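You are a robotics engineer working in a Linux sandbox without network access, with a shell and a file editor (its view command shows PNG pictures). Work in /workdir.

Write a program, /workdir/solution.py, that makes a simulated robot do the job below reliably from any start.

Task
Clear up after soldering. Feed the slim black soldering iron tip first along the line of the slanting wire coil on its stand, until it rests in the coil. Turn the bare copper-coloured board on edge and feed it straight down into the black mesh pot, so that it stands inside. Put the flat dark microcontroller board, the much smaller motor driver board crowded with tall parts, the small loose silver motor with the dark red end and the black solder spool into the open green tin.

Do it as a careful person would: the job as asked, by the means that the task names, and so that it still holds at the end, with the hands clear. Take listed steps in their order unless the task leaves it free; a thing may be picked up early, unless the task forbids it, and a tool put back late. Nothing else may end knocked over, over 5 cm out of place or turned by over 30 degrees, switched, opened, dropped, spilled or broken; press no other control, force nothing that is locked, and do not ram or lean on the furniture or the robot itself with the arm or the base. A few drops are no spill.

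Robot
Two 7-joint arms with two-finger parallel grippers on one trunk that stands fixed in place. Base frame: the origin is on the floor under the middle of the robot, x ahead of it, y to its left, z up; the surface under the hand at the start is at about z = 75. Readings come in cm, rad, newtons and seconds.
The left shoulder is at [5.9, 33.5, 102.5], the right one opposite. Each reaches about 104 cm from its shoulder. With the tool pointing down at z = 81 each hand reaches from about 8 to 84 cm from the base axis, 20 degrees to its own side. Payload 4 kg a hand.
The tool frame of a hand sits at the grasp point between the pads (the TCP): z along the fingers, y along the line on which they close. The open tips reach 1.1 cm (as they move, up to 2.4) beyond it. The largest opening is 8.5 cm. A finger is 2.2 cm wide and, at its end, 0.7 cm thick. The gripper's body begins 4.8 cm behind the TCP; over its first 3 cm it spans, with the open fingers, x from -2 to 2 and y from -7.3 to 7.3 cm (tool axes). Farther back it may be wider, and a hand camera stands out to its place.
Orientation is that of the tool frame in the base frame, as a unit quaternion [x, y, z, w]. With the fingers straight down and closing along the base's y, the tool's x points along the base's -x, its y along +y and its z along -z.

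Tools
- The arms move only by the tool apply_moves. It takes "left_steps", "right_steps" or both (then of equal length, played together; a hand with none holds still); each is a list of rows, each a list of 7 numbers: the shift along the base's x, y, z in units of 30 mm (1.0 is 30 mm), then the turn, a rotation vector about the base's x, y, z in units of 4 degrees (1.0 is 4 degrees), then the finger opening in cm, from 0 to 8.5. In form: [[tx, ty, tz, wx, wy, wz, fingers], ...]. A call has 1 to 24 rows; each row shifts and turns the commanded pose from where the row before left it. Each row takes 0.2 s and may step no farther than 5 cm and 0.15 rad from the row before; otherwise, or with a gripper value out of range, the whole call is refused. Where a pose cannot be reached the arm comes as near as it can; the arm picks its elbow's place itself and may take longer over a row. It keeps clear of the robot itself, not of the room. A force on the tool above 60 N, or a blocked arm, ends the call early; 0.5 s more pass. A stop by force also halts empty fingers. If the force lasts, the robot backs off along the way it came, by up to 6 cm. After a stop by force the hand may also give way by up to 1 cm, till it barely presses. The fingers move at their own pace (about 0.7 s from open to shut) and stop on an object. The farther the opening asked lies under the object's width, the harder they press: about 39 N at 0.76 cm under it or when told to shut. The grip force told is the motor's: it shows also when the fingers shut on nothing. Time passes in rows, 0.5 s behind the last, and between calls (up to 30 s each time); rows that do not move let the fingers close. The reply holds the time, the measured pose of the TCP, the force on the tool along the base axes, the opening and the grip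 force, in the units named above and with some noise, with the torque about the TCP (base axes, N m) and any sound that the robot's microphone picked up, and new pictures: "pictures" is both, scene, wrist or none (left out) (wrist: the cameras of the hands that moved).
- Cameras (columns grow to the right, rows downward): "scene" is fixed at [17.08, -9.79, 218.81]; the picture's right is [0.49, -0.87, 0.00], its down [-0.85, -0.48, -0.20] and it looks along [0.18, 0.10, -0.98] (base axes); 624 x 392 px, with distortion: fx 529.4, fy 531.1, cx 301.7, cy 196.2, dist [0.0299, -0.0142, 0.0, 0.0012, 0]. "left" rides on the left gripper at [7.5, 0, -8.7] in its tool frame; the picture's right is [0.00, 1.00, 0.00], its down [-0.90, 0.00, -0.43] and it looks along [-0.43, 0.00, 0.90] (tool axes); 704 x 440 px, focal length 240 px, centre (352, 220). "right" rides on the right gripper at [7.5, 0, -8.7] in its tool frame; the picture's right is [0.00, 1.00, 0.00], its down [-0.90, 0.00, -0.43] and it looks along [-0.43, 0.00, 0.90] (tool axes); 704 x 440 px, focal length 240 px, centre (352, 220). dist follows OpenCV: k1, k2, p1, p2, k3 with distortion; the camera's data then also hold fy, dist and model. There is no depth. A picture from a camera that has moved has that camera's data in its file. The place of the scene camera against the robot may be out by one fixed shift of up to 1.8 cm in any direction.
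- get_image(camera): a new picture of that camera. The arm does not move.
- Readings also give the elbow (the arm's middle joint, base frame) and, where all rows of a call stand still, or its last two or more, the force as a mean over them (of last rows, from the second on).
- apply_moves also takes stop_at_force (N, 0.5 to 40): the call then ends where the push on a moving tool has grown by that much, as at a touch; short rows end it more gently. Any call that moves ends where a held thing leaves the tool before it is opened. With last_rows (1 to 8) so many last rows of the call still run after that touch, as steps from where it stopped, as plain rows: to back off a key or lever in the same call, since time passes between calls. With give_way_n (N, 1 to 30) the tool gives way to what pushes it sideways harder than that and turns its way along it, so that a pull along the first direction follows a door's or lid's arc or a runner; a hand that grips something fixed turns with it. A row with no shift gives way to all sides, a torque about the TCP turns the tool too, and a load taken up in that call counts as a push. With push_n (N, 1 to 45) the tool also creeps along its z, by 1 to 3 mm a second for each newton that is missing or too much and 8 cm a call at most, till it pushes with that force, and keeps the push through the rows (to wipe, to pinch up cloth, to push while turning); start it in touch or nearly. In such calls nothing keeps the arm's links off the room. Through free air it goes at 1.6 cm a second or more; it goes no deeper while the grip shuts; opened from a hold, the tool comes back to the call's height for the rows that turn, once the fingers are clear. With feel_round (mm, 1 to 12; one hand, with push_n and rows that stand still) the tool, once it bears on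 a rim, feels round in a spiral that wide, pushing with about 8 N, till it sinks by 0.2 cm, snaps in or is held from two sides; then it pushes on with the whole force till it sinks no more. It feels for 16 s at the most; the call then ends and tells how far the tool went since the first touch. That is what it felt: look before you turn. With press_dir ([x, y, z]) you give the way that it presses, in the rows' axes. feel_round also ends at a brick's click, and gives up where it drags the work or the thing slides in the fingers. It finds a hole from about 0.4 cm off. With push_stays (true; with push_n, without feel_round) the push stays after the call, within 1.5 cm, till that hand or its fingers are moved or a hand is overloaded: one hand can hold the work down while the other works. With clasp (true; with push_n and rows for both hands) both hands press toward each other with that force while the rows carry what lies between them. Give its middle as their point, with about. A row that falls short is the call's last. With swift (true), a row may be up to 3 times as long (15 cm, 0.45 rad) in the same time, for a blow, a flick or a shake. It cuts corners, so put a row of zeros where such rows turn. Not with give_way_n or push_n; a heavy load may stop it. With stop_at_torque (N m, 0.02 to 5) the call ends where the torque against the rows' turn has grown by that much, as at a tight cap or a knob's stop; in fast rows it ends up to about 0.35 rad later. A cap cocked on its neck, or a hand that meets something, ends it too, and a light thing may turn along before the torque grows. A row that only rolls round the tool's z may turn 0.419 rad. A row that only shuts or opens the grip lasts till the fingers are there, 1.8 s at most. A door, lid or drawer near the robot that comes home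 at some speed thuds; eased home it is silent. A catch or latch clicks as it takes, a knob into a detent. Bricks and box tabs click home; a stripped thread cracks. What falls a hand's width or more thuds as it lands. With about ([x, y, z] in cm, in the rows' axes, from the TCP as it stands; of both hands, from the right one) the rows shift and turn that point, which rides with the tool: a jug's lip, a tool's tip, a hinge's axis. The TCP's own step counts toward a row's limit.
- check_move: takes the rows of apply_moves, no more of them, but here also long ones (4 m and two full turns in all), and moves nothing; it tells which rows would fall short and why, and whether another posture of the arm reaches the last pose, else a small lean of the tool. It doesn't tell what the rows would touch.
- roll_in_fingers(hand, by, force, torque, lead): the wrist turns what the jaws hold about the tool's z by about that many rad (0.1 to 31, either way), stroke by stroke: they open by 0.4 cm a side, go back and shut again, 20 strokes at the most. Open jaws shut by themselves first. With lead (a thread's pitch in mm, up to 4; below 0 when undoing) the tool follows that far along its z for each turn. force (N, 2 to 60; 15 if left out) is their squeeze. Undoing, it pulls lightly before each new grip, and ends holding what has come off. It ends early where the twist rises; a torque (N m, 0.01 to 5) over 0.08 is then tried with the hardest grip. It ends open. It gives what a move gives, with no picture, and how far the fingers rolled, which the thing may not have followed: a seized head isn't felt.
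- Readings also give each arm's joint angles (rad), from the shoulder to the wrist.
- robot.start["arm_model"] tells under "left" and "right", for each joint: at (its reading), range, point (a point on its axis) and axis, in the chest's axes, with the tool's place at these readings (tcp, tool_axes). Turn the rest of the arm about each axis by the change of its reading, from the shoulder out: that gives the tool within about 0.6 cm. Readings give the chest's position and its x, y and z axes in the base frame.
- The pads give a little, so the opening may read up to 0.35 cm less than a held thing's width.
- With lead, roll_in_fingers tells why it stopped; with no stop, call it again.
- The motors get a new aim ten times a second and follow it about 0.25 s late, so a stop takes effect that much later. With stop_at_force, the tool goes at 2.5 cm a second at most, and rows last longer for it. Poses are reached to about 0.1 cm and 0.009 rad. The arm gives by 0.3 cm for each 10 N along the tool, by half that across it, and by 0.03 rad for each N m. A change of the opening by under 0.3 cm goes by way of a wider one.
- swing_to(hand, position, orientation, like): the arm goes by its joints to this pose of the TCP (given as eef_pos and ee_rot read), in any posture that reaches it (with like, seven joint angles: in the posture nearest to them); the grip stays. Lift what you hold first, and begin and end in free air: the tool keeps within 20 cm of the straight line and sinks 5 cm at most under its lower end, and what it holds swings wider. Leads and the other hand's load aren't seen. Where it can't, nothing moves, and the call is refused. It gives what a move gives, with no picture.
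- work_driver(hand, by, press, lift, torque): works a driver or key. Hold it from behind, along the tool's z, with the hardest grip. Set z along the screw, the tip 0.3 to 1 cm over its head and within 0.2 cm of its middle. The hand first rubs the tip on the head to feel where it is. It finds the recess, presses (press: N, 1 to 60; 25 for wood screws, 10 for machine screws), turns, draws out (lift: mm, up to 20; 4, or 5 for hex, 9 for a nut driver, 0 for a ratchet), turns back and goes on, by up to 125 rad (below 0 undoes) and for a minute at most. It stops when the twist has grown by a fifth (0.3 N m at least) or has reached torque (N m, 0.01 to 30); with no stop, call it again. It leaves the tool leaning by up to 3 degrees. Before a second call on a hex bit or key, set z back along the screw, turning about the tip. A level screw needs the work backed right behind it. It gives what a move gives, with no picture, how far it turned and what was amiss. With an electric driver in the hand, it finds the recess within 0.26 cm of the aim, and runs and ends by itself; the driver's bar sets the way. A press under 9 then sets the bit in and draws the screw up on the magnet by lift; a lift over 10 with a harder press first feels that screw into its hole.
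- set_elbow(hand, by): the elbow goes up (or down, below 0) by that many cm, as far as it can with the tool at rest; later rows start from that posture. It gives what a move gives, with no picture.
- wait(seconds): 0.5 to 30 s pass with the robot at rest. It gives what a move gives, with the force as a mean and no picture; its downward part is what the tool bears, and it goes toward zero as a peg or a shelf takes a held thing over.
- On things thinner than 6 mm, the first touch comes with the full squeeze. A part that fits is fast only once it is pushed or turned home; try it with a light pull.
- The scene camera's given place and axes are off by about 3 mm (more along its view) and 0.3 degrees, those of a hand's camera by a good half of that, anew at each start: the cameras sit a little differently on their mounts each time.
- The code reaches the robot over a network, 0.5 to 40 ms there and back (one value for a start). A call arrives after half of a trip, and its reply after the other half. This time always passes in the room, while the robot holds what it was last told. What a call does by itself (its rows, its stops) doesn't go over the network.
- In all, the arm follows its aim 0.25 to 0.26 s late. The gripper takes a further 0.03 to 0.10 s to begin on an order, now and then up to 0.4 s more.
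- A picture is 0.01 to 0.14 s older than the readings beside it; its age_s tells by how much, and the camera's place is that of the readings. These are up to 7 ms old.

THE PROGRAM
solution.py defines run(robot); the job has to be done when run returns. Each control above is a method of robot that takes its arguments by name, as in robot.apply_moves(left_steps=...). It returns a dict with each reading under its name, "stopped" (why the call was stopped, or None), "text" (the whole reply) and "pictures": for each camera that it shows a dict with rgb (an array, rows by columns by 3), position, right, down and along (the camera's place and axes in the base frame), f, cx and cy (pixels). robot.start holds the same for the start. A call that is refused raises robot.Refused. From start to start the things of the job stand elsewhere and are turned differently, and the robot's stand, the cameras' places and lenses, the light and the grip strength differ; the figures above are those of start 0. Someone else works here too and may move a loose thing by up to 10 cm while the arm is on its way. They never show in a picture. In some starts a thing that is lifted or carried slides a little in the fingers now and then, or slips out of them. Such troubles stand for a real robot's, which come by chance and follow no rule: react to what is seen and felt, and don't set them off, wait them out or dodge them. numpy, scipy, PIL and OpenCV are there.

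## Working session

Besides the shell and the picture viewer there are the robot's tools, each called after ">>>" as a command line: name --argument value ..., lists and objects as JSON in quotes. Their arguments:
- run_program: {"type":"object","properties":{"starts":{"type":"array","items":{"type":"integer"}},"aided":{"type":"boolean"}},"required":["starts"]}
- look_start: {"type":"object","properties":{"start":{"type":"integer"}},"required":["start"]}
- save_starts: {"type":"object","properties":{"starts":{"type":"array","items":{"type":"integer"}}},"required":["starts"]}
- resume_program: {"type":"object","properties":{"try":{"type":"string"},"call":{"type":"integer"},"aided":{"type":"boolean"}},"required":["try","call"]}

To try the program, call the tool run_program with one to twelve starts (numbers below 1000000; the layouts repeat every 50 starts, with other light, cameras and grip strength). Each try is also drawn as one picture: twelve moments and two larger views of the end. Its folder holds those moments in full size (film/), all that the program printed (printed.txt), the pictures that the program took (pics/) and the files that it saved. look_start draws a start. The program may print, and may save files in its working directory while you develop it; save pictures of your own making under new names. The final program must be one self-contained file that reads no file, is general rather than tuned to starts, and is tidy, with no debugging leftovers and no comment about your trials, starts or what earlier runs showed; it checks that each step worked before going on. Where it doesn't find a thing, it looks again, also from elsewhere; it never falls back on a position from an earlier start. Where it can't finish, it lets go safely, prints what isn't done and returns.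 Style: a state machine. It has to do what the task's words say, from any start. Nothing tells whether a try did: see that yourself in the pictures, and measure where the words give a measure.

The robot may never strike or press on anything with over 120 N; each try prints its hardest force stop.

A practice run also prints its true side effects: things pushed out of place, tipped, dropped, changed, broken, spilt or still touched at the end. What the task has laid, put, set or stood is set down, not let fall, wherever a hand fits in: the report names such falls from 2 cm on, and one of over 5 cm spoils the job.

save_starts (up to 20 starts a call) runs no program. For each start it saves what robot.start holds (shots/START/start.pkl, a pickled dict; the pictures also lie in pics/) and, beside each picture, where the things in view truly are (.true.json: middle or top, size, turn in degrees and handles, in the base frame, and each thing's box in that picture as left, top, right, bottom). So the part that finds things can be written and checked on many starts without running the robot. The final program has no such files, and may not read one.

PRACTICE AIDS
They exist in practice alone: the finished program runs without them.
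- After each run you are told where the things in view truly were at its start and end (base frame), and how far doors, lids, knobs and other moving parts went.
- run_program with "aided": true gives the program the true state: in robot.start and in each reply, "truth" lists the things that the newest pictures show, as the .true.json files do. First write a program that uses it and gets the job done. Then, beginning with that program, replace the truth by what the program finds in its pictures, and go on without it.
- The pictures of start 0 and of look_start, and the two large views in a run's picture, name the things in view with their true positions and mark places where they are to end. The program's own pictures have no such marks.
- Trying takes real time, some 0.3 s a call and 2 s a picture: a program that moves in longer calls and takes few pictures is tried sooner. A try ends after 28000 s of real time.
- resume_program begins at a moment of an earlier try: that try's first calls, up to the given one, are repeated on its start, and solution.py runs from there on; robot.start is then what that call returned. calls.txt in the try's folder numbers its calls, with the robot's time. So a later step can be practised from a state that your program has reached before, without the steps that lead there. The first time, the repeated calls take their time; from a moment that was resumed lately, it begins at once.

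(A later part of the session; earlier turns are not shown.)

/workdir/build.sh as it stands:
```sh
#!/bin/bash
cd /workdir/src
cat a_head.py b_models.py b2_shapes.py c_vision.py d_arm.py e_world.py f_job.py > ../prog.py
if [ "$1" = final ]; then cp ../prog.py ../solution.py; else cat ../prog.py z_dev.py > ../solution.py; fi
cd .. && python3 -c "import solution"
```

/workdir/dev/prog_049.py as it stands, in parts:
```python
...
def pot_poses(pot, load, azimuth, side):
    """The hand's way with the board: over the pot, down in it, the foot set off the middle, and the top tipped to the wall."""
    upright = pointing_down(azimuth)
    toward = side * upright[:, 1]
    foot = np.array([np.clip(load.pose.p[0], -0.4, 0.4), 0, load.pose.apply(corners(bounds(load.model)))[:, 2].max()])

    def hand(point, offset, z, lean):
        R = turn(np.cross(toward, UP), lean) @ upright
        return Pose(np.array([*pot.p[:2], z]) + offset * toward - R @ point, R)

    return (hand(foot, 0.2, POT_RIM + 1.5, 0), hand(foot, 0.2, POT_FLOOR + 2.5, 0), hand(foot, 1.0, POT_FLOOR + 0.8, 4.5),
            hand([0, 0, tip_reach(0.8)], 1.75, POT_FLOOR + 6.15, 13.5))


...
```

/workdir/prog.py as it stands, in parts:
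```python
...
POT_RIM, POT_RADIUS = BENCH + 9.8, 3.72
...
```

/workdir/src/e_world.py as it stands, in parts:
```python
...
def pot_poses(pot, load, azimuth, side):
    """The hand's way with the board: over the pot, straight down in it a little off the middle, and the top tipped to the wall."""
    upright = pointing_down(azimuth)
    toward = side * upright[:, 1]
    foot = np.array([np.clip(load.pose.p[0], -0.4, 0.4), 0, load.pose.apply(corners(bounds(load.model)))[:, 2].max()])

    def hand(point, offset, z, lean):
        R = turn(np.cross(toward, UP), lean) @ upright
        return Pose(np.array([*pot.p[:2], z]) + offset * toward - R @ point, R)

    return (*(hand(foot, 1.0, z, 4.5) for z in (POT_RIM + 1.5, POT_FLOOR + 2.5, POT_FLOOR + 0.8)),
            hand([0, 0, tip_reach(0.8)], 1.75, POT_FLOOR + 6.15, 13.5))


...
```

```bash
cd /workdir; cat > /tmp/e1.py <<'EOF'
from tools.ed import *
sub('e_world.py','''    """The hand's way with the board: over the pot, straight down in it a little off the middle, and the top tipped to the wall."""''','''    """The hand's way with the board: over the pot, down in it, the foot set off the middle, and the top tipped to the wall."""''')
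sub('e_world.py','''    return (*(hand(foot, 1.0, z, 4.5) for z in (POT_RIM + 1.5, POT_FLOOR + 2.5, POT_FLOOR + 0.8)),
''','''    return (hand(foot, 0.2, POT_RIM + 1.5, 0), hand(foot, 0.2, POT_FLOOR + 2.5, 0), hand(foot, 1.0, POT_FLOOR + 0.8, 4.5),
''')
EOF
python3 -c "exec(open('/tmp/e1.py').read())"; cp dev/z_dev_plain.py src/z_dev.py; ./build.sh; cmp prog.py dev/prog_049.py; sed -n '1,43p;76,377p' src/e_world.py | cut -c1-170
```

```text
# ---------------------------------------------------------------- what is known, and planning

PARTS = ('controller', 'driver', 'motor', 'spool')          # what goes into the tin
THINGS = ('tin', 'pot', 'stand', 'board', 'iron', 'motor', 'spool', 'controller', 'driver')     # the plainest first
HOVER = 10.0                                    # a grasp begins this far back along the fingers
LOW, HIGH = BENCH + 4.0, BENCH + 6.3            # a carried thing's underside over the bench, and over the tin
RELEASE = 0.6                                   # how far the fingers open to let a thing go
BEFORE_COIL = (-2.15, 3.05, 0.0)                # ahead, rise and tilt of the iron, see coil_pose
SEATED = (1.8, -2.4, 3.0)
SLOTS = {'controller': (-4.4, 0.6), 'driver': (0.8, 4.0), 'motor': (1.2, 3.4), 'spool': (5.3, 0.0)}     # on either side of the tin's long axis


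def model_of(name):
    return next(model for model in MODELS if model.name == name)


def crowding(room):
    """What it costs to pass something this closely."""
    return np.where(room < 0.1, np.inf, 2.5 * np.maximum(0.0, 1.3 - room) ** 2)


def trespass(points):
    """How far each set of points reaches into the end of the tin that is kept for the spool and the fingers round it."""
    return np.max(points[..., 0] - 2.4 - 0.6 * np.minimum(abs(points[..., 1]), 2.3), axis=-1, initial=0)


def coil_pose(stand, ahead, rise, tilt, side=0.0, roll=0.0):
    """The iron with its shoulder this far ahead of, above and beside the coil's mouth, and flatter than the coil by `tilt`."""
    top = turn(COIL_AXIS, roll) @ np.cross(COIL_AXIS, [0, 1, 0])
    R = turn([0, 1, 0], tilt) @ np.column_stack([-COIL_AXIS, np.cross(top, -COIL_AXIS), top])
    return stand @ Pose(COIL_MOUTH + (-ahead, side, rise) - R @ SHOULDER, R)


def leaning_board(pot, azimuth, foot):
    """The board in the pot with its foot this far off the middle, leaning on the wall on that side."""
    reach = np.sqrt(POT_RADIUS ** 2 - 2.5 ** 2)
    lean = np.arcsin((reach - np.clip(foot, -reach, reach)) / 6.6)
    up, across = heading(azimuth) * np.sin(lean) + UP * np.cos(lean), heading(azimuth + 90)
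    middle = np.array([*pot.p[:2], POT_FLOOR]) + foot * heading(azimuth) + 3.3 * up
    return Pose(middle, np.column_stack([across, up, np.cross(across, up)]))


class World:
    """Where the things are thought to be, and what the hands can do among them."""

    def __init__(self):
        self.things = {}                        # name -> Match
        self.clutter = np.zeros((0, 3))         # points on everything else that rises from the bench
        self.background = []                    # the first pictures of the bench, with the things of the job left out
        self.free_spots = np.zeros((0, 2))      # bare places on the bench
        self.front = WORK_AREA[0]               # x of the bench's front edge, as near as the things on it tell
        self.fallen = set()                     # names of the things that may have tumbled
        self.failed = []                        # (hand, tool pose) of grasps that came to nothing

    def obstacles(self, without=(), extra=()):
        return Obstacles([m for name, m in self.things.items() if name not in without] + list(extra), self.clutter)

    def failures(self, hand, tool, within):
        return sum(other is hand and tool.resembles(pose, within) for other, pose in self.failed)

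    def in_tin(self, point):
        tin = self.things.get('tin')
        return bool(tin) and bool(np.all(abs(tin.pose.local(point)[:2]) < np.array(tin.model.size[:2]) / 2 - 0.5))

    def base(self, name):
        """The flat controller in the tin, if this part may have fallen onto it."""
        base = self.things.get('controller')
        return base if base and name in self.fallen & set(PARTS[1:]) and self.in_tin(base.pose.p) else None

    def floor_at(self, name, point):
        base = self.base(name)
        if base and solid_distance(base.model, base.pose.local([[*point[:2], TIN_FLOOR]])) < 0.3:
            return TIN_FLOOR + 0.9
        return TIN_FLOOR if name != 'tin' and self.in_tin(point) else BENCH

    def surroundings(self, match):
        """What a hand that takes a thing has to keep clear of: all but the thing and what it lies on."""
        return self.obstacles(without=[match.model.name, *['controller'] * int(match.pose.p[2] > TIN_FLOOR + 0.5)])

    def seated_iron(self):
        return Match(model_of('iron'), coil_pose(self.things['stand'].pose, *SEATED), 1.0)

    def unclaimed(self, name, xs, ys):
        """Tells the places at which no other thing stands that could be taken for a part."""
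        points = np.column_stack([np.ravel(xs), np.ravel(ys), np.full(np.size(xs), TIN_FLOOR)])
        free = np.ones(len(points), bool)
        for other, match in self.things.items():
            if other != name and other in (*PARTS, 'stand', 'pot') and name in PARTS and match is not self.base(name):
                free &= solid_distance(match.model, match.pose.local(points)) > 0.6
        return free.reshape(np.shape(xs))

    def plausible(self, match):
        """Whether a match has its place to itself, and isn't something that lay there before the thing fell."""
        name = match.model.name
        return self.unclaimed(name, *match.pose.p[:2]) and not (name in self.fallen and refined(match, self.background, 6).odds > 0.4)

    def matches(self, name, evidence, floor, count, within=lambda xs, ys: True):
        """Matches for a thing in each of the resting positions that it may have."""
        for model in MODELS:
            if model.name == name and (name in self.fallen or not model.tumbled):
                yield from filter(self.plausible, evidence.search(model, floor, count, lambda *xy: self.unclaimed(name, *xy) & within(*xy)))

    def candidates(self, name, evidence, count):
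        """The likely places of a thing, the likeliest first; clutter and the fringes of the work area are less likely."""
        def odds(match):
            return match.odds * min(1, match.seen / 0.8)

        def doubt(match):
            x, y, _ = match.pose.p
            cluttered = np.sum(np.linalg.norm(self.clutter - match.pose.p, axis=1) < 5) > 40
            return 0.4 * max(ramp(x, 74, 88), ramp(abs(y), 58, 68), cluttered)

        likely = [match for match in self.matches(name, evidence, BENCH, count) if odds(match) > 0.5]
        return sorted(likely, key=lambda match: -odds(match) * (1 - doubt(match)))[:count]

    def spot(self, name, views, around, radius):
        """The best match for a thing within this radius."""
        if name != 'pot' and 'pot' in self.things:                          # its mesh would pass for all kinds of marks
            for view in views:
                view.hide(view.free, self.things['pot'].pose.apply(SURFACES[model_of('pot')]), 2)
        half = radius + model_of(name).radius + 1.5
        evidence = Evidence(views, (*(around[:2] - half), *(around[:2] + half)), 14 if radius < 5 else 8)
        rough = self.matches(name, evidence, self.floor_at(name, around), 1, lambda xs, ys: np.hypot(xs - around[0], ys - around[1]) < radius)
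        found = [evidence.polish(m.model, *m.pose.p[:2], m.pose.yaw, self.floor_at(name, m.pose.p), thorough=True) for m in rough]
        found = [match for match in found if match.seen > 0.45 and self.plausible(match)]
        if name == 'motor':                                                 # it mirrors the tin's green
            found = [replace(match, score=1.5 * match.score) if self.in_tin(match.pose.p) else match for match in found]
        return max(found, key=lambda match: (match.sure and not match.model.tumbled, match.odds), default=None)

    def covered(self, place, views):
        """Whether something lies on this place of the tin's floor."""
        evidence = Evidence(views, (*(place[:2] - 3), *(place[:2] + 3)), 8)
        plane, points = evidence.plane(TIN_FLOOR + 1), place[:2] + circle(0.8)
        return evidence.grid.sample(plane['green'], points).mean() < 0.6 * evidence.grid.sample(plane['seen'], points).mean()

    def update(self, match):
        """Takes a new sighting; tells how far the thing is from where it was thought to be."""
        old = self.things[match.model.name]
        if old.model is match.model:
            match = replace(match, pose=standing(*match.pose.p[:2], old.pose.yaw + match.turn_from(old), match.pose.p[2]))
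        self.things[match.model.name] = match
        return match.offset(old)

    def survey(self, views):
        """Takes the likeliest place of each thing from pictures of the whole bench, and maps the rest."""
        cloud, evidence = stereo_points(views), Evidence(views, WORK_AREA, 6)
        for name in THINGS:
            self.things |= {name: match for match in self.candidates(name, evidence, 3)[:1]}
        if len(self.things) < 3:
            raise Trouble('the things of the job do not show on the bench')
        self.map_clutter(cloud, evidence)

    def map_clutter(self, cloud, evidence):
        """Notes what else is on the bench, and where it is bare."""
        plane = evidence.plane(BENCH + 0.3)
        rows, cols = np.nonzero(np.hypot(plane['edge'], plane['edge45']) > 0.45)
        litter = np.column_stack([evidence.grid.xs[cols], evidence.grid.ys[rows], np.full(len(rows), BENCH)])
        for match in self.things.values():
            cloud = cloud[solid_distance(match.model, match.pose.local(cloud)) > 2.0]
            litter = litter[solid_distance(match.model, match.pose.local(litter)) > 2.0]
        hull = cv2.convexHull(np.array([m.pose.p[:2] for m in self.things.values()], np.float32))

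        def inset(points):
            return np.array([cv2.pointPolygonTest(hull, point, True) for point in points[:, :2].tolist()])

        tree = cKDTree(cloud)
        bodies = connected_components(tree.sparse_distance_matrix(tree, 1.5, output_type='coo_matrix'))[1]
        solid = (tree.query_ball_point(cloud, 3.0, return_length=True) > 20) & (np.bincount(bodies)[bodies] > 120)
        aloft = (cloud[:, 2] > BENCH + 5) & (inset(cloud) < -12)
        propellers = [m.pose.apply(SURFACES[m.model]) for m in evidence.search(model_of('propeller'), count=2) if m.sure]
        self.clutter = np.vstack([cloud[solid | aloft], *propellers])
        self.front = hull[..., 0].min() - 3
        spots = np.mgrid[36.0:72:2, -30:45:2].reshape(2, -1).T
        bare = cKDTree(litter[:, :2]).query_ball_point(spots, 4.5, return_length=True) < 12
        self.free_spots = spots[bare & (inset(spots) > 1.0)]

    def keep_background(self, views):
        for view, match in itertools.product(views, self.things.values()):
            view.hide(view.free, match.pose.apply(SURFACES[match.model]), 3)
        self.background = views

    def brink(self, x, height=0.0):
        """The rough chance that a thing which slips out at this x, and this far above LOW, goes over the bench's front edge."""
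        return np.exp(-np.maximum(x - self.front, 0) / (2 + 0.3 * height))

    def hazard(self, tool, load):
        """What each centimetre of a way counts for: a load should have neither far to fall nor the bench's edge under it."""
        if not load:
            return 1.0
        height = max(lowest_point(tool, load.width, load) - LOW, 0)
        return 1 + 0.5 * height + 40 * self.brink((tool @ load.pose).p[0], height)

    def route(self, hand, goal, other_hand):
        """Waypoints that bring the hand to the goal clear of everything, or None; a best-first search."""
        start, obstacles = hand.pose, Obstacles(self.things.values(), self.clutter, other_hand.body())
        opening = hand.load.width if hand.load else max(hand.width, hand.aim)
        ends = [(pose, obstacles.room(pose, opening, hand.load) - 0.1) for pose in (start, goal)]
        floor = min(LOW, *(lowest_point(pose, opening, hand.load) for pose in (start, goal))) - 0.4

        def toll(poses):
            """What it costs on top to go through these poses; next to the ends, their own room has to do."""
            worst = 0.0
            for pose in poses:
                room = obstacles.room(pose, opening, hand.load)
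                if room < 2.0 and room < min(had + 0.2 * (pose.gap(end) @ np.array([1, 0.15])) for end, had in ends):
                    worst = 80.0 if room > 0.9 else np.inf
                if np.isinf(worst) or lowest_point(pose, opening, hand.load) < floor:
                    return np.inf
            return worst

        nodes = [start, goal, *(pose for pose in way_stations(hand, start, goal) if np.isfinite(hand.strain(pose)))]
        places, axes = np.array([pose.p for pose in nodes]), np.array([pose.R.ravel() for pose in nodes])
        hazards = np.array([self.hazard(pose, hand.load) for pose in nodes])
        efforts = (np.hypot(cdist(places, places), 10 * cdist(axes, axes)) + 3) * (hazards + hazards[:, None]) / 2
        rest = 1.3 * efforts[1] * (np.arange(len(nodes)) != 1)
        queue, settled, refusals = [(0.0, 0.0, [0], True)], set(), 0
        while queue and refusals < 8:
            _, cost, way, judged = heapq.heappop(queue)
            last = way[-1]
            if last in settled:
                continue
            if not judged:
                if np.isinf(toll([nodes[last]])):
                    settled.add(last)
                elif np.isfinite(extra := toll(hand.between(nodes[way[-2]], nodes[last], 1.2, 5))):
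                    heapq.heappush(queue, (cost + extra + rest[last], cost + extra, way, True))
            elif last != 1:
                settled.add(last)
                for k, effort in enumerate(cost + efforts[last]):
                    heapq.heappush(queue, (effort + rest[k], effort, [*way, k], False))
            elif hand.can_follow([nodes[k] for k in way[1:]]):
                return [nodes[k] for k in way[1:]]
            else:
                refusals += 1
        return None

    def look_poses(self, hand, point, distance, azimuth):
        """Poses that put a point in the clear part of the picture, the best first."""
        obstacles, options = self.obstacles(), []
        asides = (0.45, -0.45) if hand.load else (0,)
        for offset, pitch, extra, aside in itertools.product((0, 25, -25, 50, -50, 90, -90), (0, 15, -15, 30, 45), (0, 5, 12), asides):
            R = pointing_down(azimuth + offset, pitch)
            pose = Pose(point - R @ (CAMERA.p + (distance + extra) * unit([-0.16, aside, 1])), R)
            options.append((abs(offset) / 50 + abs(pitch) / 25 + extra / 6 + hand.strain(pose), pose))
        return (pose for _, pose in by_cost(options)
                if obstacles.room(pose, 8.5, hand.load) > 2.0 and lowest_point(pose, 0.0, hand.load) > HIGH - 0.1)

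    @staticmethod
    def lift(obstacles, tool, load, height):
        """The roomier way to raise a thing by this much: straight up or along the fingers."""
        ways = [UP, tool.R[:, 2] / tool.R[2, 2]]
        rooms = [min(obstacles.room(tool.shifted(way * h), load.width, load) for h in np.linspace(1, height, 4)) for way in ways]
        return tool.shifted(ways[int(rooms[1] > rooms[0] + 0.2)] * height)

    def picks(self, hands, match, obstacles, makeshift=False):
        """The ways in which these hands can take a thing, as (cost, (hand, grasp)), the best first."""
        def strain(way):
            hand, grasp = way
            tool = match.pose @ grasp.tool
            return hand.strain(tool) + hand.strain(tool.back(HOVER)) + (0.5 if hand.side == 'right' else 0) + self.failures(hand, tool, 4)

        def tightness(way):
            tool, opening = match.pose @ way[1].tool, way[1].opening
            cost = crowding(obstacles.room(tool.back(HOVER), opening) - 0.7)
            return cost + crowding(min(obstacles.room(tool, way[1].width), *(obstacles.room(tool.back(d), opening) for d in (0, 1.5, 3, 6))))

        ways = by_cost((grasp.cost, (hand, grasp)) for hand in hands for grasp in grasps_of(match.model) if makeshift or not grasp.makeshift)
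        return cheapest_first(cheapest_first(ways, strain), tightness)

    @staticmethod
    def place_cost(hand, load, place, obstacles):
        """What it takes to lower a load straight down to this place and open the fingers."""
        tool = place @ load.pose.inverse()
        cost = hand.strain(tool) + hand.strain(tool.back(HOVER))
        if np.isinf(cost):
            return cost
        rooms = [obstacles.room(tool.shifted(h * UP), min(load.width + RELEASE, 8.5), load) for h in (0, 2, 4, 6)]
        return cost + 0.1 * crowding(min(rooms))

    def tin_places(self, hand, load, caution=0.4):
        """The free places in the tin for a load, as (cost, pose), the best first; `caution` is the weight of room."""
        tin, obstacles = self.things['tin'].pose, self.obstacles(without=[load.model.name])
        grid, levels = Grid(-24, -22, 24, 22, 5), np.arange(0, 9, 0.25)
        gaps = obstacles.gaps(tin, grid, levels)
        spots = np.mgrid[-6.4:6.5:0.2, -4.4:4.5:0.2].reshape(2, -1).T
        detours = 0.35 * load.model.radius * np.hypot(*(np.array([spots[:, 0], abs(spots[:, 1])]).T - SLOTS[load.model.name]).T)
        spots, detours = spots[np.argsort(detours)], np.sort(detours)
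        strides = np.array([1, grid.shape[1], grid.shape[0] * grid.shape[1]])
        starts = np.round((spots - grid.origin) * grid.per_cm).astype(int) @ strides[:2]
        bodies = SURFACES[load.model], load.pose.local(finger_points(round(min(load.width + RELEASE, 8.5), 1)))

        def rooms(body, chosen, skip=1):
            cells = np.floor(body * (grid.per_cm, grid.per_cm, 4) + (0.5, 0.5, 0)).astype(int)
            offsets = np.unique(cells[(cells[:, 2] >= 0) & (cells[:, 2] < len(levels))] @ strides)
            return gaps.ravel()[starts[chosen, None] + offsets[::skip]].min(axis=1)

        for rise in (0, 1.5):                   # on the floor, or else with a finger or an edge over the flat controller
            options = []
            for yaw in range(0, 360, 15 if load.model.round else 45):
                lying = standing(0, 0, yaw, TIN_FLOOR - BENCH + rise)
                thing, fingers = map(lying.apply, bodies)
                open_spots = np.flatnonzero(rooms(np.vstack([thing, fingers]), np.arange(len(spots)), 12) > 0.1)[:600]
                tight = crowding(rooms(thing, open_spots) - 0.1) + 0.5 * crowding(rooms(fingers, open_spots))
                costs = detours[open_spots] + caution * tight + 3 * rise
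                if load.model.name != 'spool':
                    costs += 3 * trespass(spots[open_spots, None] + thing[:, :2])
                options += [(costs[k], tin @ lying.shifted([*spots[open_spots[k]], 0])) for k in np.argsort(costs)[:3]]
            yield from cheapest_first(by_cost(options), lambda place: self.place_cost(hand, load, place, obstacles))

    def bench_places(self, hand, load, near):
        """Bare places on the bench for a load, well away from the other things, the best first."""
        name = load.model.name
        obstacles = self.obstacles(without=[name], extra=[self.seated_iron()] if name != 'iron' and 'stand' in self.things else [])
        gaps = cKDTree(obstacles.points[obstacles.points[:, 2] < BENCH + 14, :2]).query(self.free_spots)[0]
        gaps = gaps - np.hypot(*load.model.size[:2]) / 2
        ranks = np.linalg.norm(self.free_spots - near[:2], axis=1) / 10 + np.maximum(4 - gaps, 0) + 8 * self.brink(self.free_spots[:, 0])
        for k in np.argsort(ranks):
            if gaps[k] > -1.5:
                places = [standing(*self.free_spots[k], yaw) for yaw in range(0, 360, 30)]
                turns = by_cost((hand.pose.gap(place @ load.pose.inverse())[1] / 180, place) for place in places)
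                options = cheapest_first(turns, lambda place: 3 * self.place_cost(hand, load, place, obstacles))
                yield from (place for cost, place in itertools.islice(options, 6) if cost < 3.5)

    def feed_cost(self, hand, load, roll):
        """What it takes to feed the iron into the coil, with the hand rolled about the coil's line."""
        obstacles, stand = self.obstacles(without=['iron', 'stand']), self.things['stand'].pose
        tools = [coil_pose(stand, *key, roll=roll) @ load.pose.inverse()
                 for key in ((2.6, -2.4, 2), (1.1, -0.4, 9), (-0.9, 1.2, 9), (-2.9, 4.1, 0))]
        room = min(obstacles.room(tool, 2.4, load) for tool in [*tools, tools[0].back(4)])
        return abs(roll) / 25 + crowding(room) + sum(hand.strain(tool) for tool in tools) / 2

    def meetings(self, giver, taker, overlap):
        """Poses in which the giving hand can hold the board out to the other: low and far from the bench's edge first."""
        obstacles, options = self.obstacles(), []
        for spot, z, swing in itertools.product(self.free_spots[::2], BENCH + np.array([6.5, 9, 12, 16]), (0, 20, -20)):
            give, take = hand_over_poses(np.array([*spot, z]), swing, giver.load, overlap)
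            strain = giver.strain(give) + giver.strain(give.back(6)) + taker.strain(take) + taker.strain(take.back(7))
            risk = (z - BENCH) / 3 + 15 * self.brink(spot[0], z - LOW) + self.failures(taker, take, 7)
            options.append((risk + strain + abs(swing) / 40 + give.gap(giver.pose)[0] / 30, (give, take)))
        return (give for _, (give, take) in by_cost(options)
                if lowest_point(give, 6.5, giver.load) > BENCH + 1.5
                and min(obstacles.room(give.back(d), 6.5, giver.load) for d in (0, 6)) > 2.5
                and min(obstacles.room(take.back(d), 2.0) for d in (0, 7)) > 2.5)
```

```bash
cd /workdir; cat src/b2_shapes.py | cut -c1-170; grep -n "pot" src/b_models.py src/a_head.py | cut -c1-170; grep -n "def pointing_down" -A8 src/a_head.py; ls tools; cat tools/resume.py 2>/dev/null | head -30
```

```text
# ---------------------------------------------------------------- shapes and grasps

CAMERA = Pose(np.array([7.5, 0.0, -8.7]), turn([0, 1, 0], -25.5) @ turn(UP, 90))     # in its tool frame
TIN_FLOOR = POT_FLOOR = BENCH + 0.4
POT_RIM, POT_RADIUS = BENCH + 9.8, 3.72
SHOULDER = np.array([3.5, 0.0, 0.6])            # where the iron's handle ends, in its frame


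def tip_reach(opening):
    """How far the finger tips stand out beyond the TCP."""
    return np.sqrt(5.75 ** 2 - (opening / 2 - 0.55) ** 2) - 3.3


@functools.lru_cache(maxsize=256)
def gripper_boxes(opening):
    """Boxes (x0, y0, z0, x1, y1, z1) round the hand, in the tool frame and mirrored in y."""
    pad, tip = opening / 2, tip_reach(opening)
    levels = np.linspace(tip - 4.8, -6.5, 4)
    widths = np.linspace(pad + 3.1, 6.3 + 0.12 * opening, 4)
    return np.array([
        (-1.1, pad, tip - 0.7, 1.1, pad + 0.7, tip),
        (-1.1, pad, tip - 3.0, 1.1, pad + 1.3, tip - 0.7),
        (-1.1, pad, tip - 3.7, 1.1, pad + 1.9, tip - 3.0),
        (-1.8, pad, tip - 4.2, 1.8, pad + 2.3, tip - 3.7),
        (-1.9, pad, tip - 4.8, 1.9, pad + 2.7, tip - 4.2),
        *((-2.0, pad * (1 - k / 3), levels[k], 2.0, widths[k], levels[k - 1]) for k in range(1, 4)),
        (-2.0, 0.0, -9.0, 2.0, widths[-1], -6.5),
        (-3.8, 0.0, -14.0, 3.8, 3.8, -7.8),
        (3.8, 0.0, -11.4, 9.8, 1.9, -8.2),
        (-5.6, 0.0, -11.6, -3.8, 1.8, -8.2),
        (3.5, 0.0, -16.5, 8.0, 4.5, -14.0),
        (-4.7, 0.0, -37.0, 4.7, 4.7, -14.0)])


def corners(box):
    return np.array(list(itertools.product(*np.reshape(box, (2, 3)).T)))


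def bounds(model):
    x, y, z = model.size
    return np.array([-x / 2, -y / 2, 0, x / 2, y / 2, z])


def box_distance(points, boxes):
    """Distance of each point from the nearest of the boxes."""
    squares = 0
    for axis, values in enumerate(np.ascontiguousarray(points.T)):
        squares = squares + np.maximum(np.maximum(boxes[:, [axis]] - values, values - boxes[:, [axis + 3]]), 0) ** 2
    return np.sqrt(squares.min(axis=0))


def edge_points(boxes, spacing):
    """Points on the edges of some of the hand's boxes, on both sides."""
    points = np.vstack([segment(a, b, spacing) for box in boxes
                        for a, b in itertools.combinations(corners(box), 2) if np.sum(a != b) == 1])
    return np.vstack([points, points * (1, -1, 1)])


def finger_points(opening):
    """Points on the fingers and the front of the gripper, in the tool frame."""
    return edge_points(gripper_boxes(opening)[:9], 0.4)


def surface(model):
    """Points on a thing's walls and top, in its own frame."""
    x, y, z = np.array(model.size) * (0.5, 0.5, 1)
    if model.name == 'stand':
        across = np.array([np.cross([0, 1, 0], COIL_AXIS), [0, 1, 0]])
        coil = [COIL_SEAT + s * COIL_AXIS + circle(0.85, 0.6) @ across for s in np.linspace(-0.5, COIL_LENGTH, 10)]
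        plate = np.vstack([segment((*a, 0.3), (*b, 0.3), 0.5) for a, b in outline(x, y)])
        return np.vstack([plate, *coil])
    if model.name == 'propeller':
        hub = [np.column_stack([circle(1.6, 0.5), np.full(20, h)]) for h in np.arange(15.5, z)]
        return np.vstack([*hub, *(segment((-x, side * y / 2, 22.3), (x, side * y / 2, 22.3), 0.5) for side in (1, -1))])
    loops = []
    scales = {'tin': (1, 0.965), 'pot': (1,)}.get(model.name, (1, 0.6, 0.2))
    for scale in scales:
        loop = circle(x, 0.5) if model.round else np.vstack([segment(a, b, 0.45) for a, b in outline(x, y)])
        heights = np.arange(z, 0, -0.9) if scale > 0.9 else [z]
        loops += [np.column_stack([loop * scale, np.full(len(loop), h)]) for h in heights]
    return np.vstack(loops)


@dataclass(frozen=True)
class Grasp:
    tool: Pose                                  # in the thing's frame
    width: float
    opening: float
    cost: float
    slack: float = 0.5                          # by how much the width may turn out otherwise
    press: float = 0.0                          # how far the hand goes on once the fingers touch the bench
    makeshift: bool = False                     # whether it only serves to move the thing to a handier place


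def grasps(azimuths, width, point, lowest, pitches, rolls=(0,), spare=(1.8, 0.9), cost=0.0, slack=0.5):
    """Grasps round a point of a thing that leave the fingers `lowest` above the surface."""
    for azimuth, pitch, roll, extra in itertools.product(azimuths, pitches, rolls, spare):
        R = pointing_down(azimuth, pitch, roll)
        depth = (point[2] - lowest - 1.1 * abs(R[2, 0]) - (width / 2 + extra / 2 + 0.3) * abs(R[2, 1])) / -R[2, 2]
        tool = Pose(np.array(point) + R[:, 2] * (depth - tip_reach(width)), R)
        lean = abs(pitch - pitches[0]) + max(-pitch - 12, 0) + 1.5 * abs(roll)
        yield Grasp(tool, width, min(width + extra, 8.5), cost + lean / 25 + 0.6 * (spare[0] - extra), slack)


def edge_grasps(azimuths, width, offsets=(0,), pitches=(-20, 20)):
    """Grasps of the thin board: the hand leans and bears on the bench, so that a corner of each pad bites its edge."""
    for azimuth, offset, pitch in itertools.product(azimuths, offsets, pitches):
        R = pointing_down(azimuth, pitch)
        corner = np.array([-1.1 * np.sign(pitch), 0, tip_reach(width + 0.7)])
        yield Grasp(Pose(offset * heading(azimuth) - R @ corner, R), width, width + 0.7, abs(offset) + abs(pitch) / 10 - 2, press=0.2)


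def makeshifts(options):
    return (replace(grasp, cost=grasp.cost + 1.5, makeshift=True) for grasp in options)


@functools.cache
def grasps_of(model):
    leans, all_round = (0, 12, -12, 24, -24, 34, -34), range(0, 360, 15)
    if model.tumbled and model.round:
        width, spare, slack = {'driver': (3.2, 3.0, 1.5), 'motor': (2.4, 1.8, 0.5), 'spool': (4.4, 2.4, 1.0)}[model.name]
        return [*grasps(all_round, width, (0, 0, 1.2), 0.25, leans, spare=(spare, spare - 0.9), slack=slack)]
    return [*itertools.chain(*{
        # The iron is taken ahead of its switch.
        'iron': [grasps((0,), 1.2, (-0.9, 0, 0.6), 0.08, (10, 0, 18), spare=(1.6, 0.8)),
                 *(makeshifts(grasps((0, 180), 1.2, (x, 0, 0.6), 0.08, leans, (0, 15, -15, 30, -30), (1.6, 0.8), cost))
                   for x, cost in ((-0.9, 0.0), (1.8, 1.0)))],
        'board': [edge_grasps((90, 270), 5.0),
                  *(makeshifts(edge_grasps(azimuths, width, (0, offset, -offset), (-20, 20, -35, 35)))
                    for azimuths, width, offset in (((90, 270), 5.0, 2.2), ((0, 180), 6.6, 1.5)))],
        'controller': [grasps((90, 270), 5.6, (0, 0.3, 0.7), 0.12, leans),
                       grasps((0, 180), 6.9, (0, 0, 0.7), 0.12, leans, spare=(1.4, 0.9), cost=2.0)],
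        # From the side it is taken off its middle, where a pad would be caught between two of its stiff wires.
        'driver': [grasps((90, 270), 4.3, (0, 0, 1.3), 0.25, leans),
                   *(grasps((0, 180), 2.3, (x, 0, 1.3), 0.25, leans, (0, 10, -10), cost=0.4) for x in (0.75, -0.75))],
        'motor': [grasps((90, 270), 2.4, (0, 0, 1.2), 0.2, leans),
                  grasps((90, 270), 2.4, (0, 0, 1.2), 0.2, leans, (10, -10, 20, -20), cost=2.0),
                  grasps((0, 180), 3.2, (0, 0.2, 1.2), 0.2, leans, spare=(2.0, 1.2), cost=3.0, slack=0.9)],
        'spool': [grasps(all_round, 4.4, (0, 0, 1.2), 0.25, leans),
                  grasps(all_round, 4.4, (0, 0, 1.8), 1.25, leans[:5], cost=3.0)]}[model.name])]


@dataclass(frozen=True)
class Load:
    """A thing in a hand."""
    model: Model
    pose: Pose                                  # in the tool frame
    width: float


class Obstacles:
    """Points that the hand has to keep away from, each with a margin of its own."""

    def __init__(self, things, clutter, *more):
        points = [match.pose.apply(SURFACES[match.model]) for match in things]
        self.points = np.vstack([*points, *more, clutter])
        self.margins = np.zeros(len(self.points))
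        self.margins[len(self.points) - len(clutter):] = np.where(clutter[:, 2] > BENCH + 12, 2.0, 0.0)

    def room(self, tool, opening, load=None):
        """Free room round the hand and what it holds, up to 3 cm."""
        q = tool.local(self.points)
        near = (abs(q[:, 0] - 1) < 14) & (abs(q[:, 1]) < 11) & (abs(q[:, 2] + 15) < 27)
        q, margins = q[near], self.margins[near]
        distance = box_distance(np.column_stack([q[:, 0], abs(q[:, 1]), q[:, 2]]), gripper_boxes(round(opening, 1)))
        if load:
            distance = np.minimum(distance, solid_distance(load.model, load.pose.local(q)))
        return float(np.min(distance - margins, initial=3.0))

    def gaps(self, frame, grid, levels):
        """For each level and each cell of a grid in this frame, the distance to all that comes up so far."""
        q = frame.local(self.points)
        cells = np.round((q[:, 1::-1] - grid.origin[::-1]) * grid.per_cm).astype(int)
        inside = np.all((cells >= 0) & (cells < grid.shape), axis=1) & (q[:, 2] < levels[-1] + 4)
        tops = np.full(grid.shape, -9.0, np.float32)
        np.maximum.at(tops, tuple(cells[inside].T), q[inside, 2])
        tops = cv2.morphologyEx(tops, cv2.MORPH_CLOSE, np.ones((int(1.5 * grid.per_cm) | 1,) * 2, np.uint8))
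        return np.array([cv2.distanceTransform(np.uint8(tops < z), cv2.DIST_L2, 5) for z in levels]) / grid.per_cm


def solid_distance(model, points):
    """Distance from a thing of points given in its frame."""
    if model.round:
        points = np.column_stack([np.hypot(*points[:, :2].T), np.zeros(len(points)), points[:, 2]])
    return box_distance(points, bounds(model)[None])


def lowest_point(tool, opening, load=None):
    boxes = gripper_boxes(round(opening, 1))
    up = tool.R[2] * (1, -np.sign(tool.R[2, 1]), 1)
    low = tool.p[2] + np.minimum(boxes[:, :3] * up, boxes[:, 3:] * up).sum(axis=1).min()
    return min(low, (tool @ load.pose).apply(corners(bounds(load.model)))[:, 2].min()) if load else low


SURFACES = {model: surface(model) for model in MODELS}

src/b_models.py:110:    Model('pot', (8.0, 8.0, 9.8), (
src/a_head.py:3:The iron is fed into the coil of its stand, the copper board is stood in the mesh pot, and the
118:def pointing_down(azimuth, pitch=0.0, roll=0.0):
119-    """Tool axes with the camera side toward `azimuth`; a positive pitch tips the fingers that way."""
120-    level = np.column_stack([heading(azimuth), heading(azimuth - 90), -UP])
121-    return level @ turn([0, 1, 0], pitch) @ turn([1, 0, 0], roll)
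122-
ba.py
bgrip.py
c1.py
c2.py
cal.py
close.py
closev.py
coil.py
dat.py
drops.py
drv.py
e1.py
e2.py
e3.py
ed.py
eye.py
flip.py
flip2.py
g1.py
g2.py
g3.py
g4.py
g5.py
geo.py
ik.py
lay.py
lay2.py
m1.py
m2.py
meet.py
mem.py
mem2.py
mont.py
moved.py
odd.py
odd2.py
p1.py
p2.py
p3.py
p4.py
plan.py
pp.py
res.py
rt.py
rt2.py
setb.sh
show.sh
slips.py
snap.py
surv.py
sv.py
sv2.py
t1.py
t2.py
tinb.py
tinc.py
tind.py
tmp.py
tmp2.py
views.py
zoom.py
```

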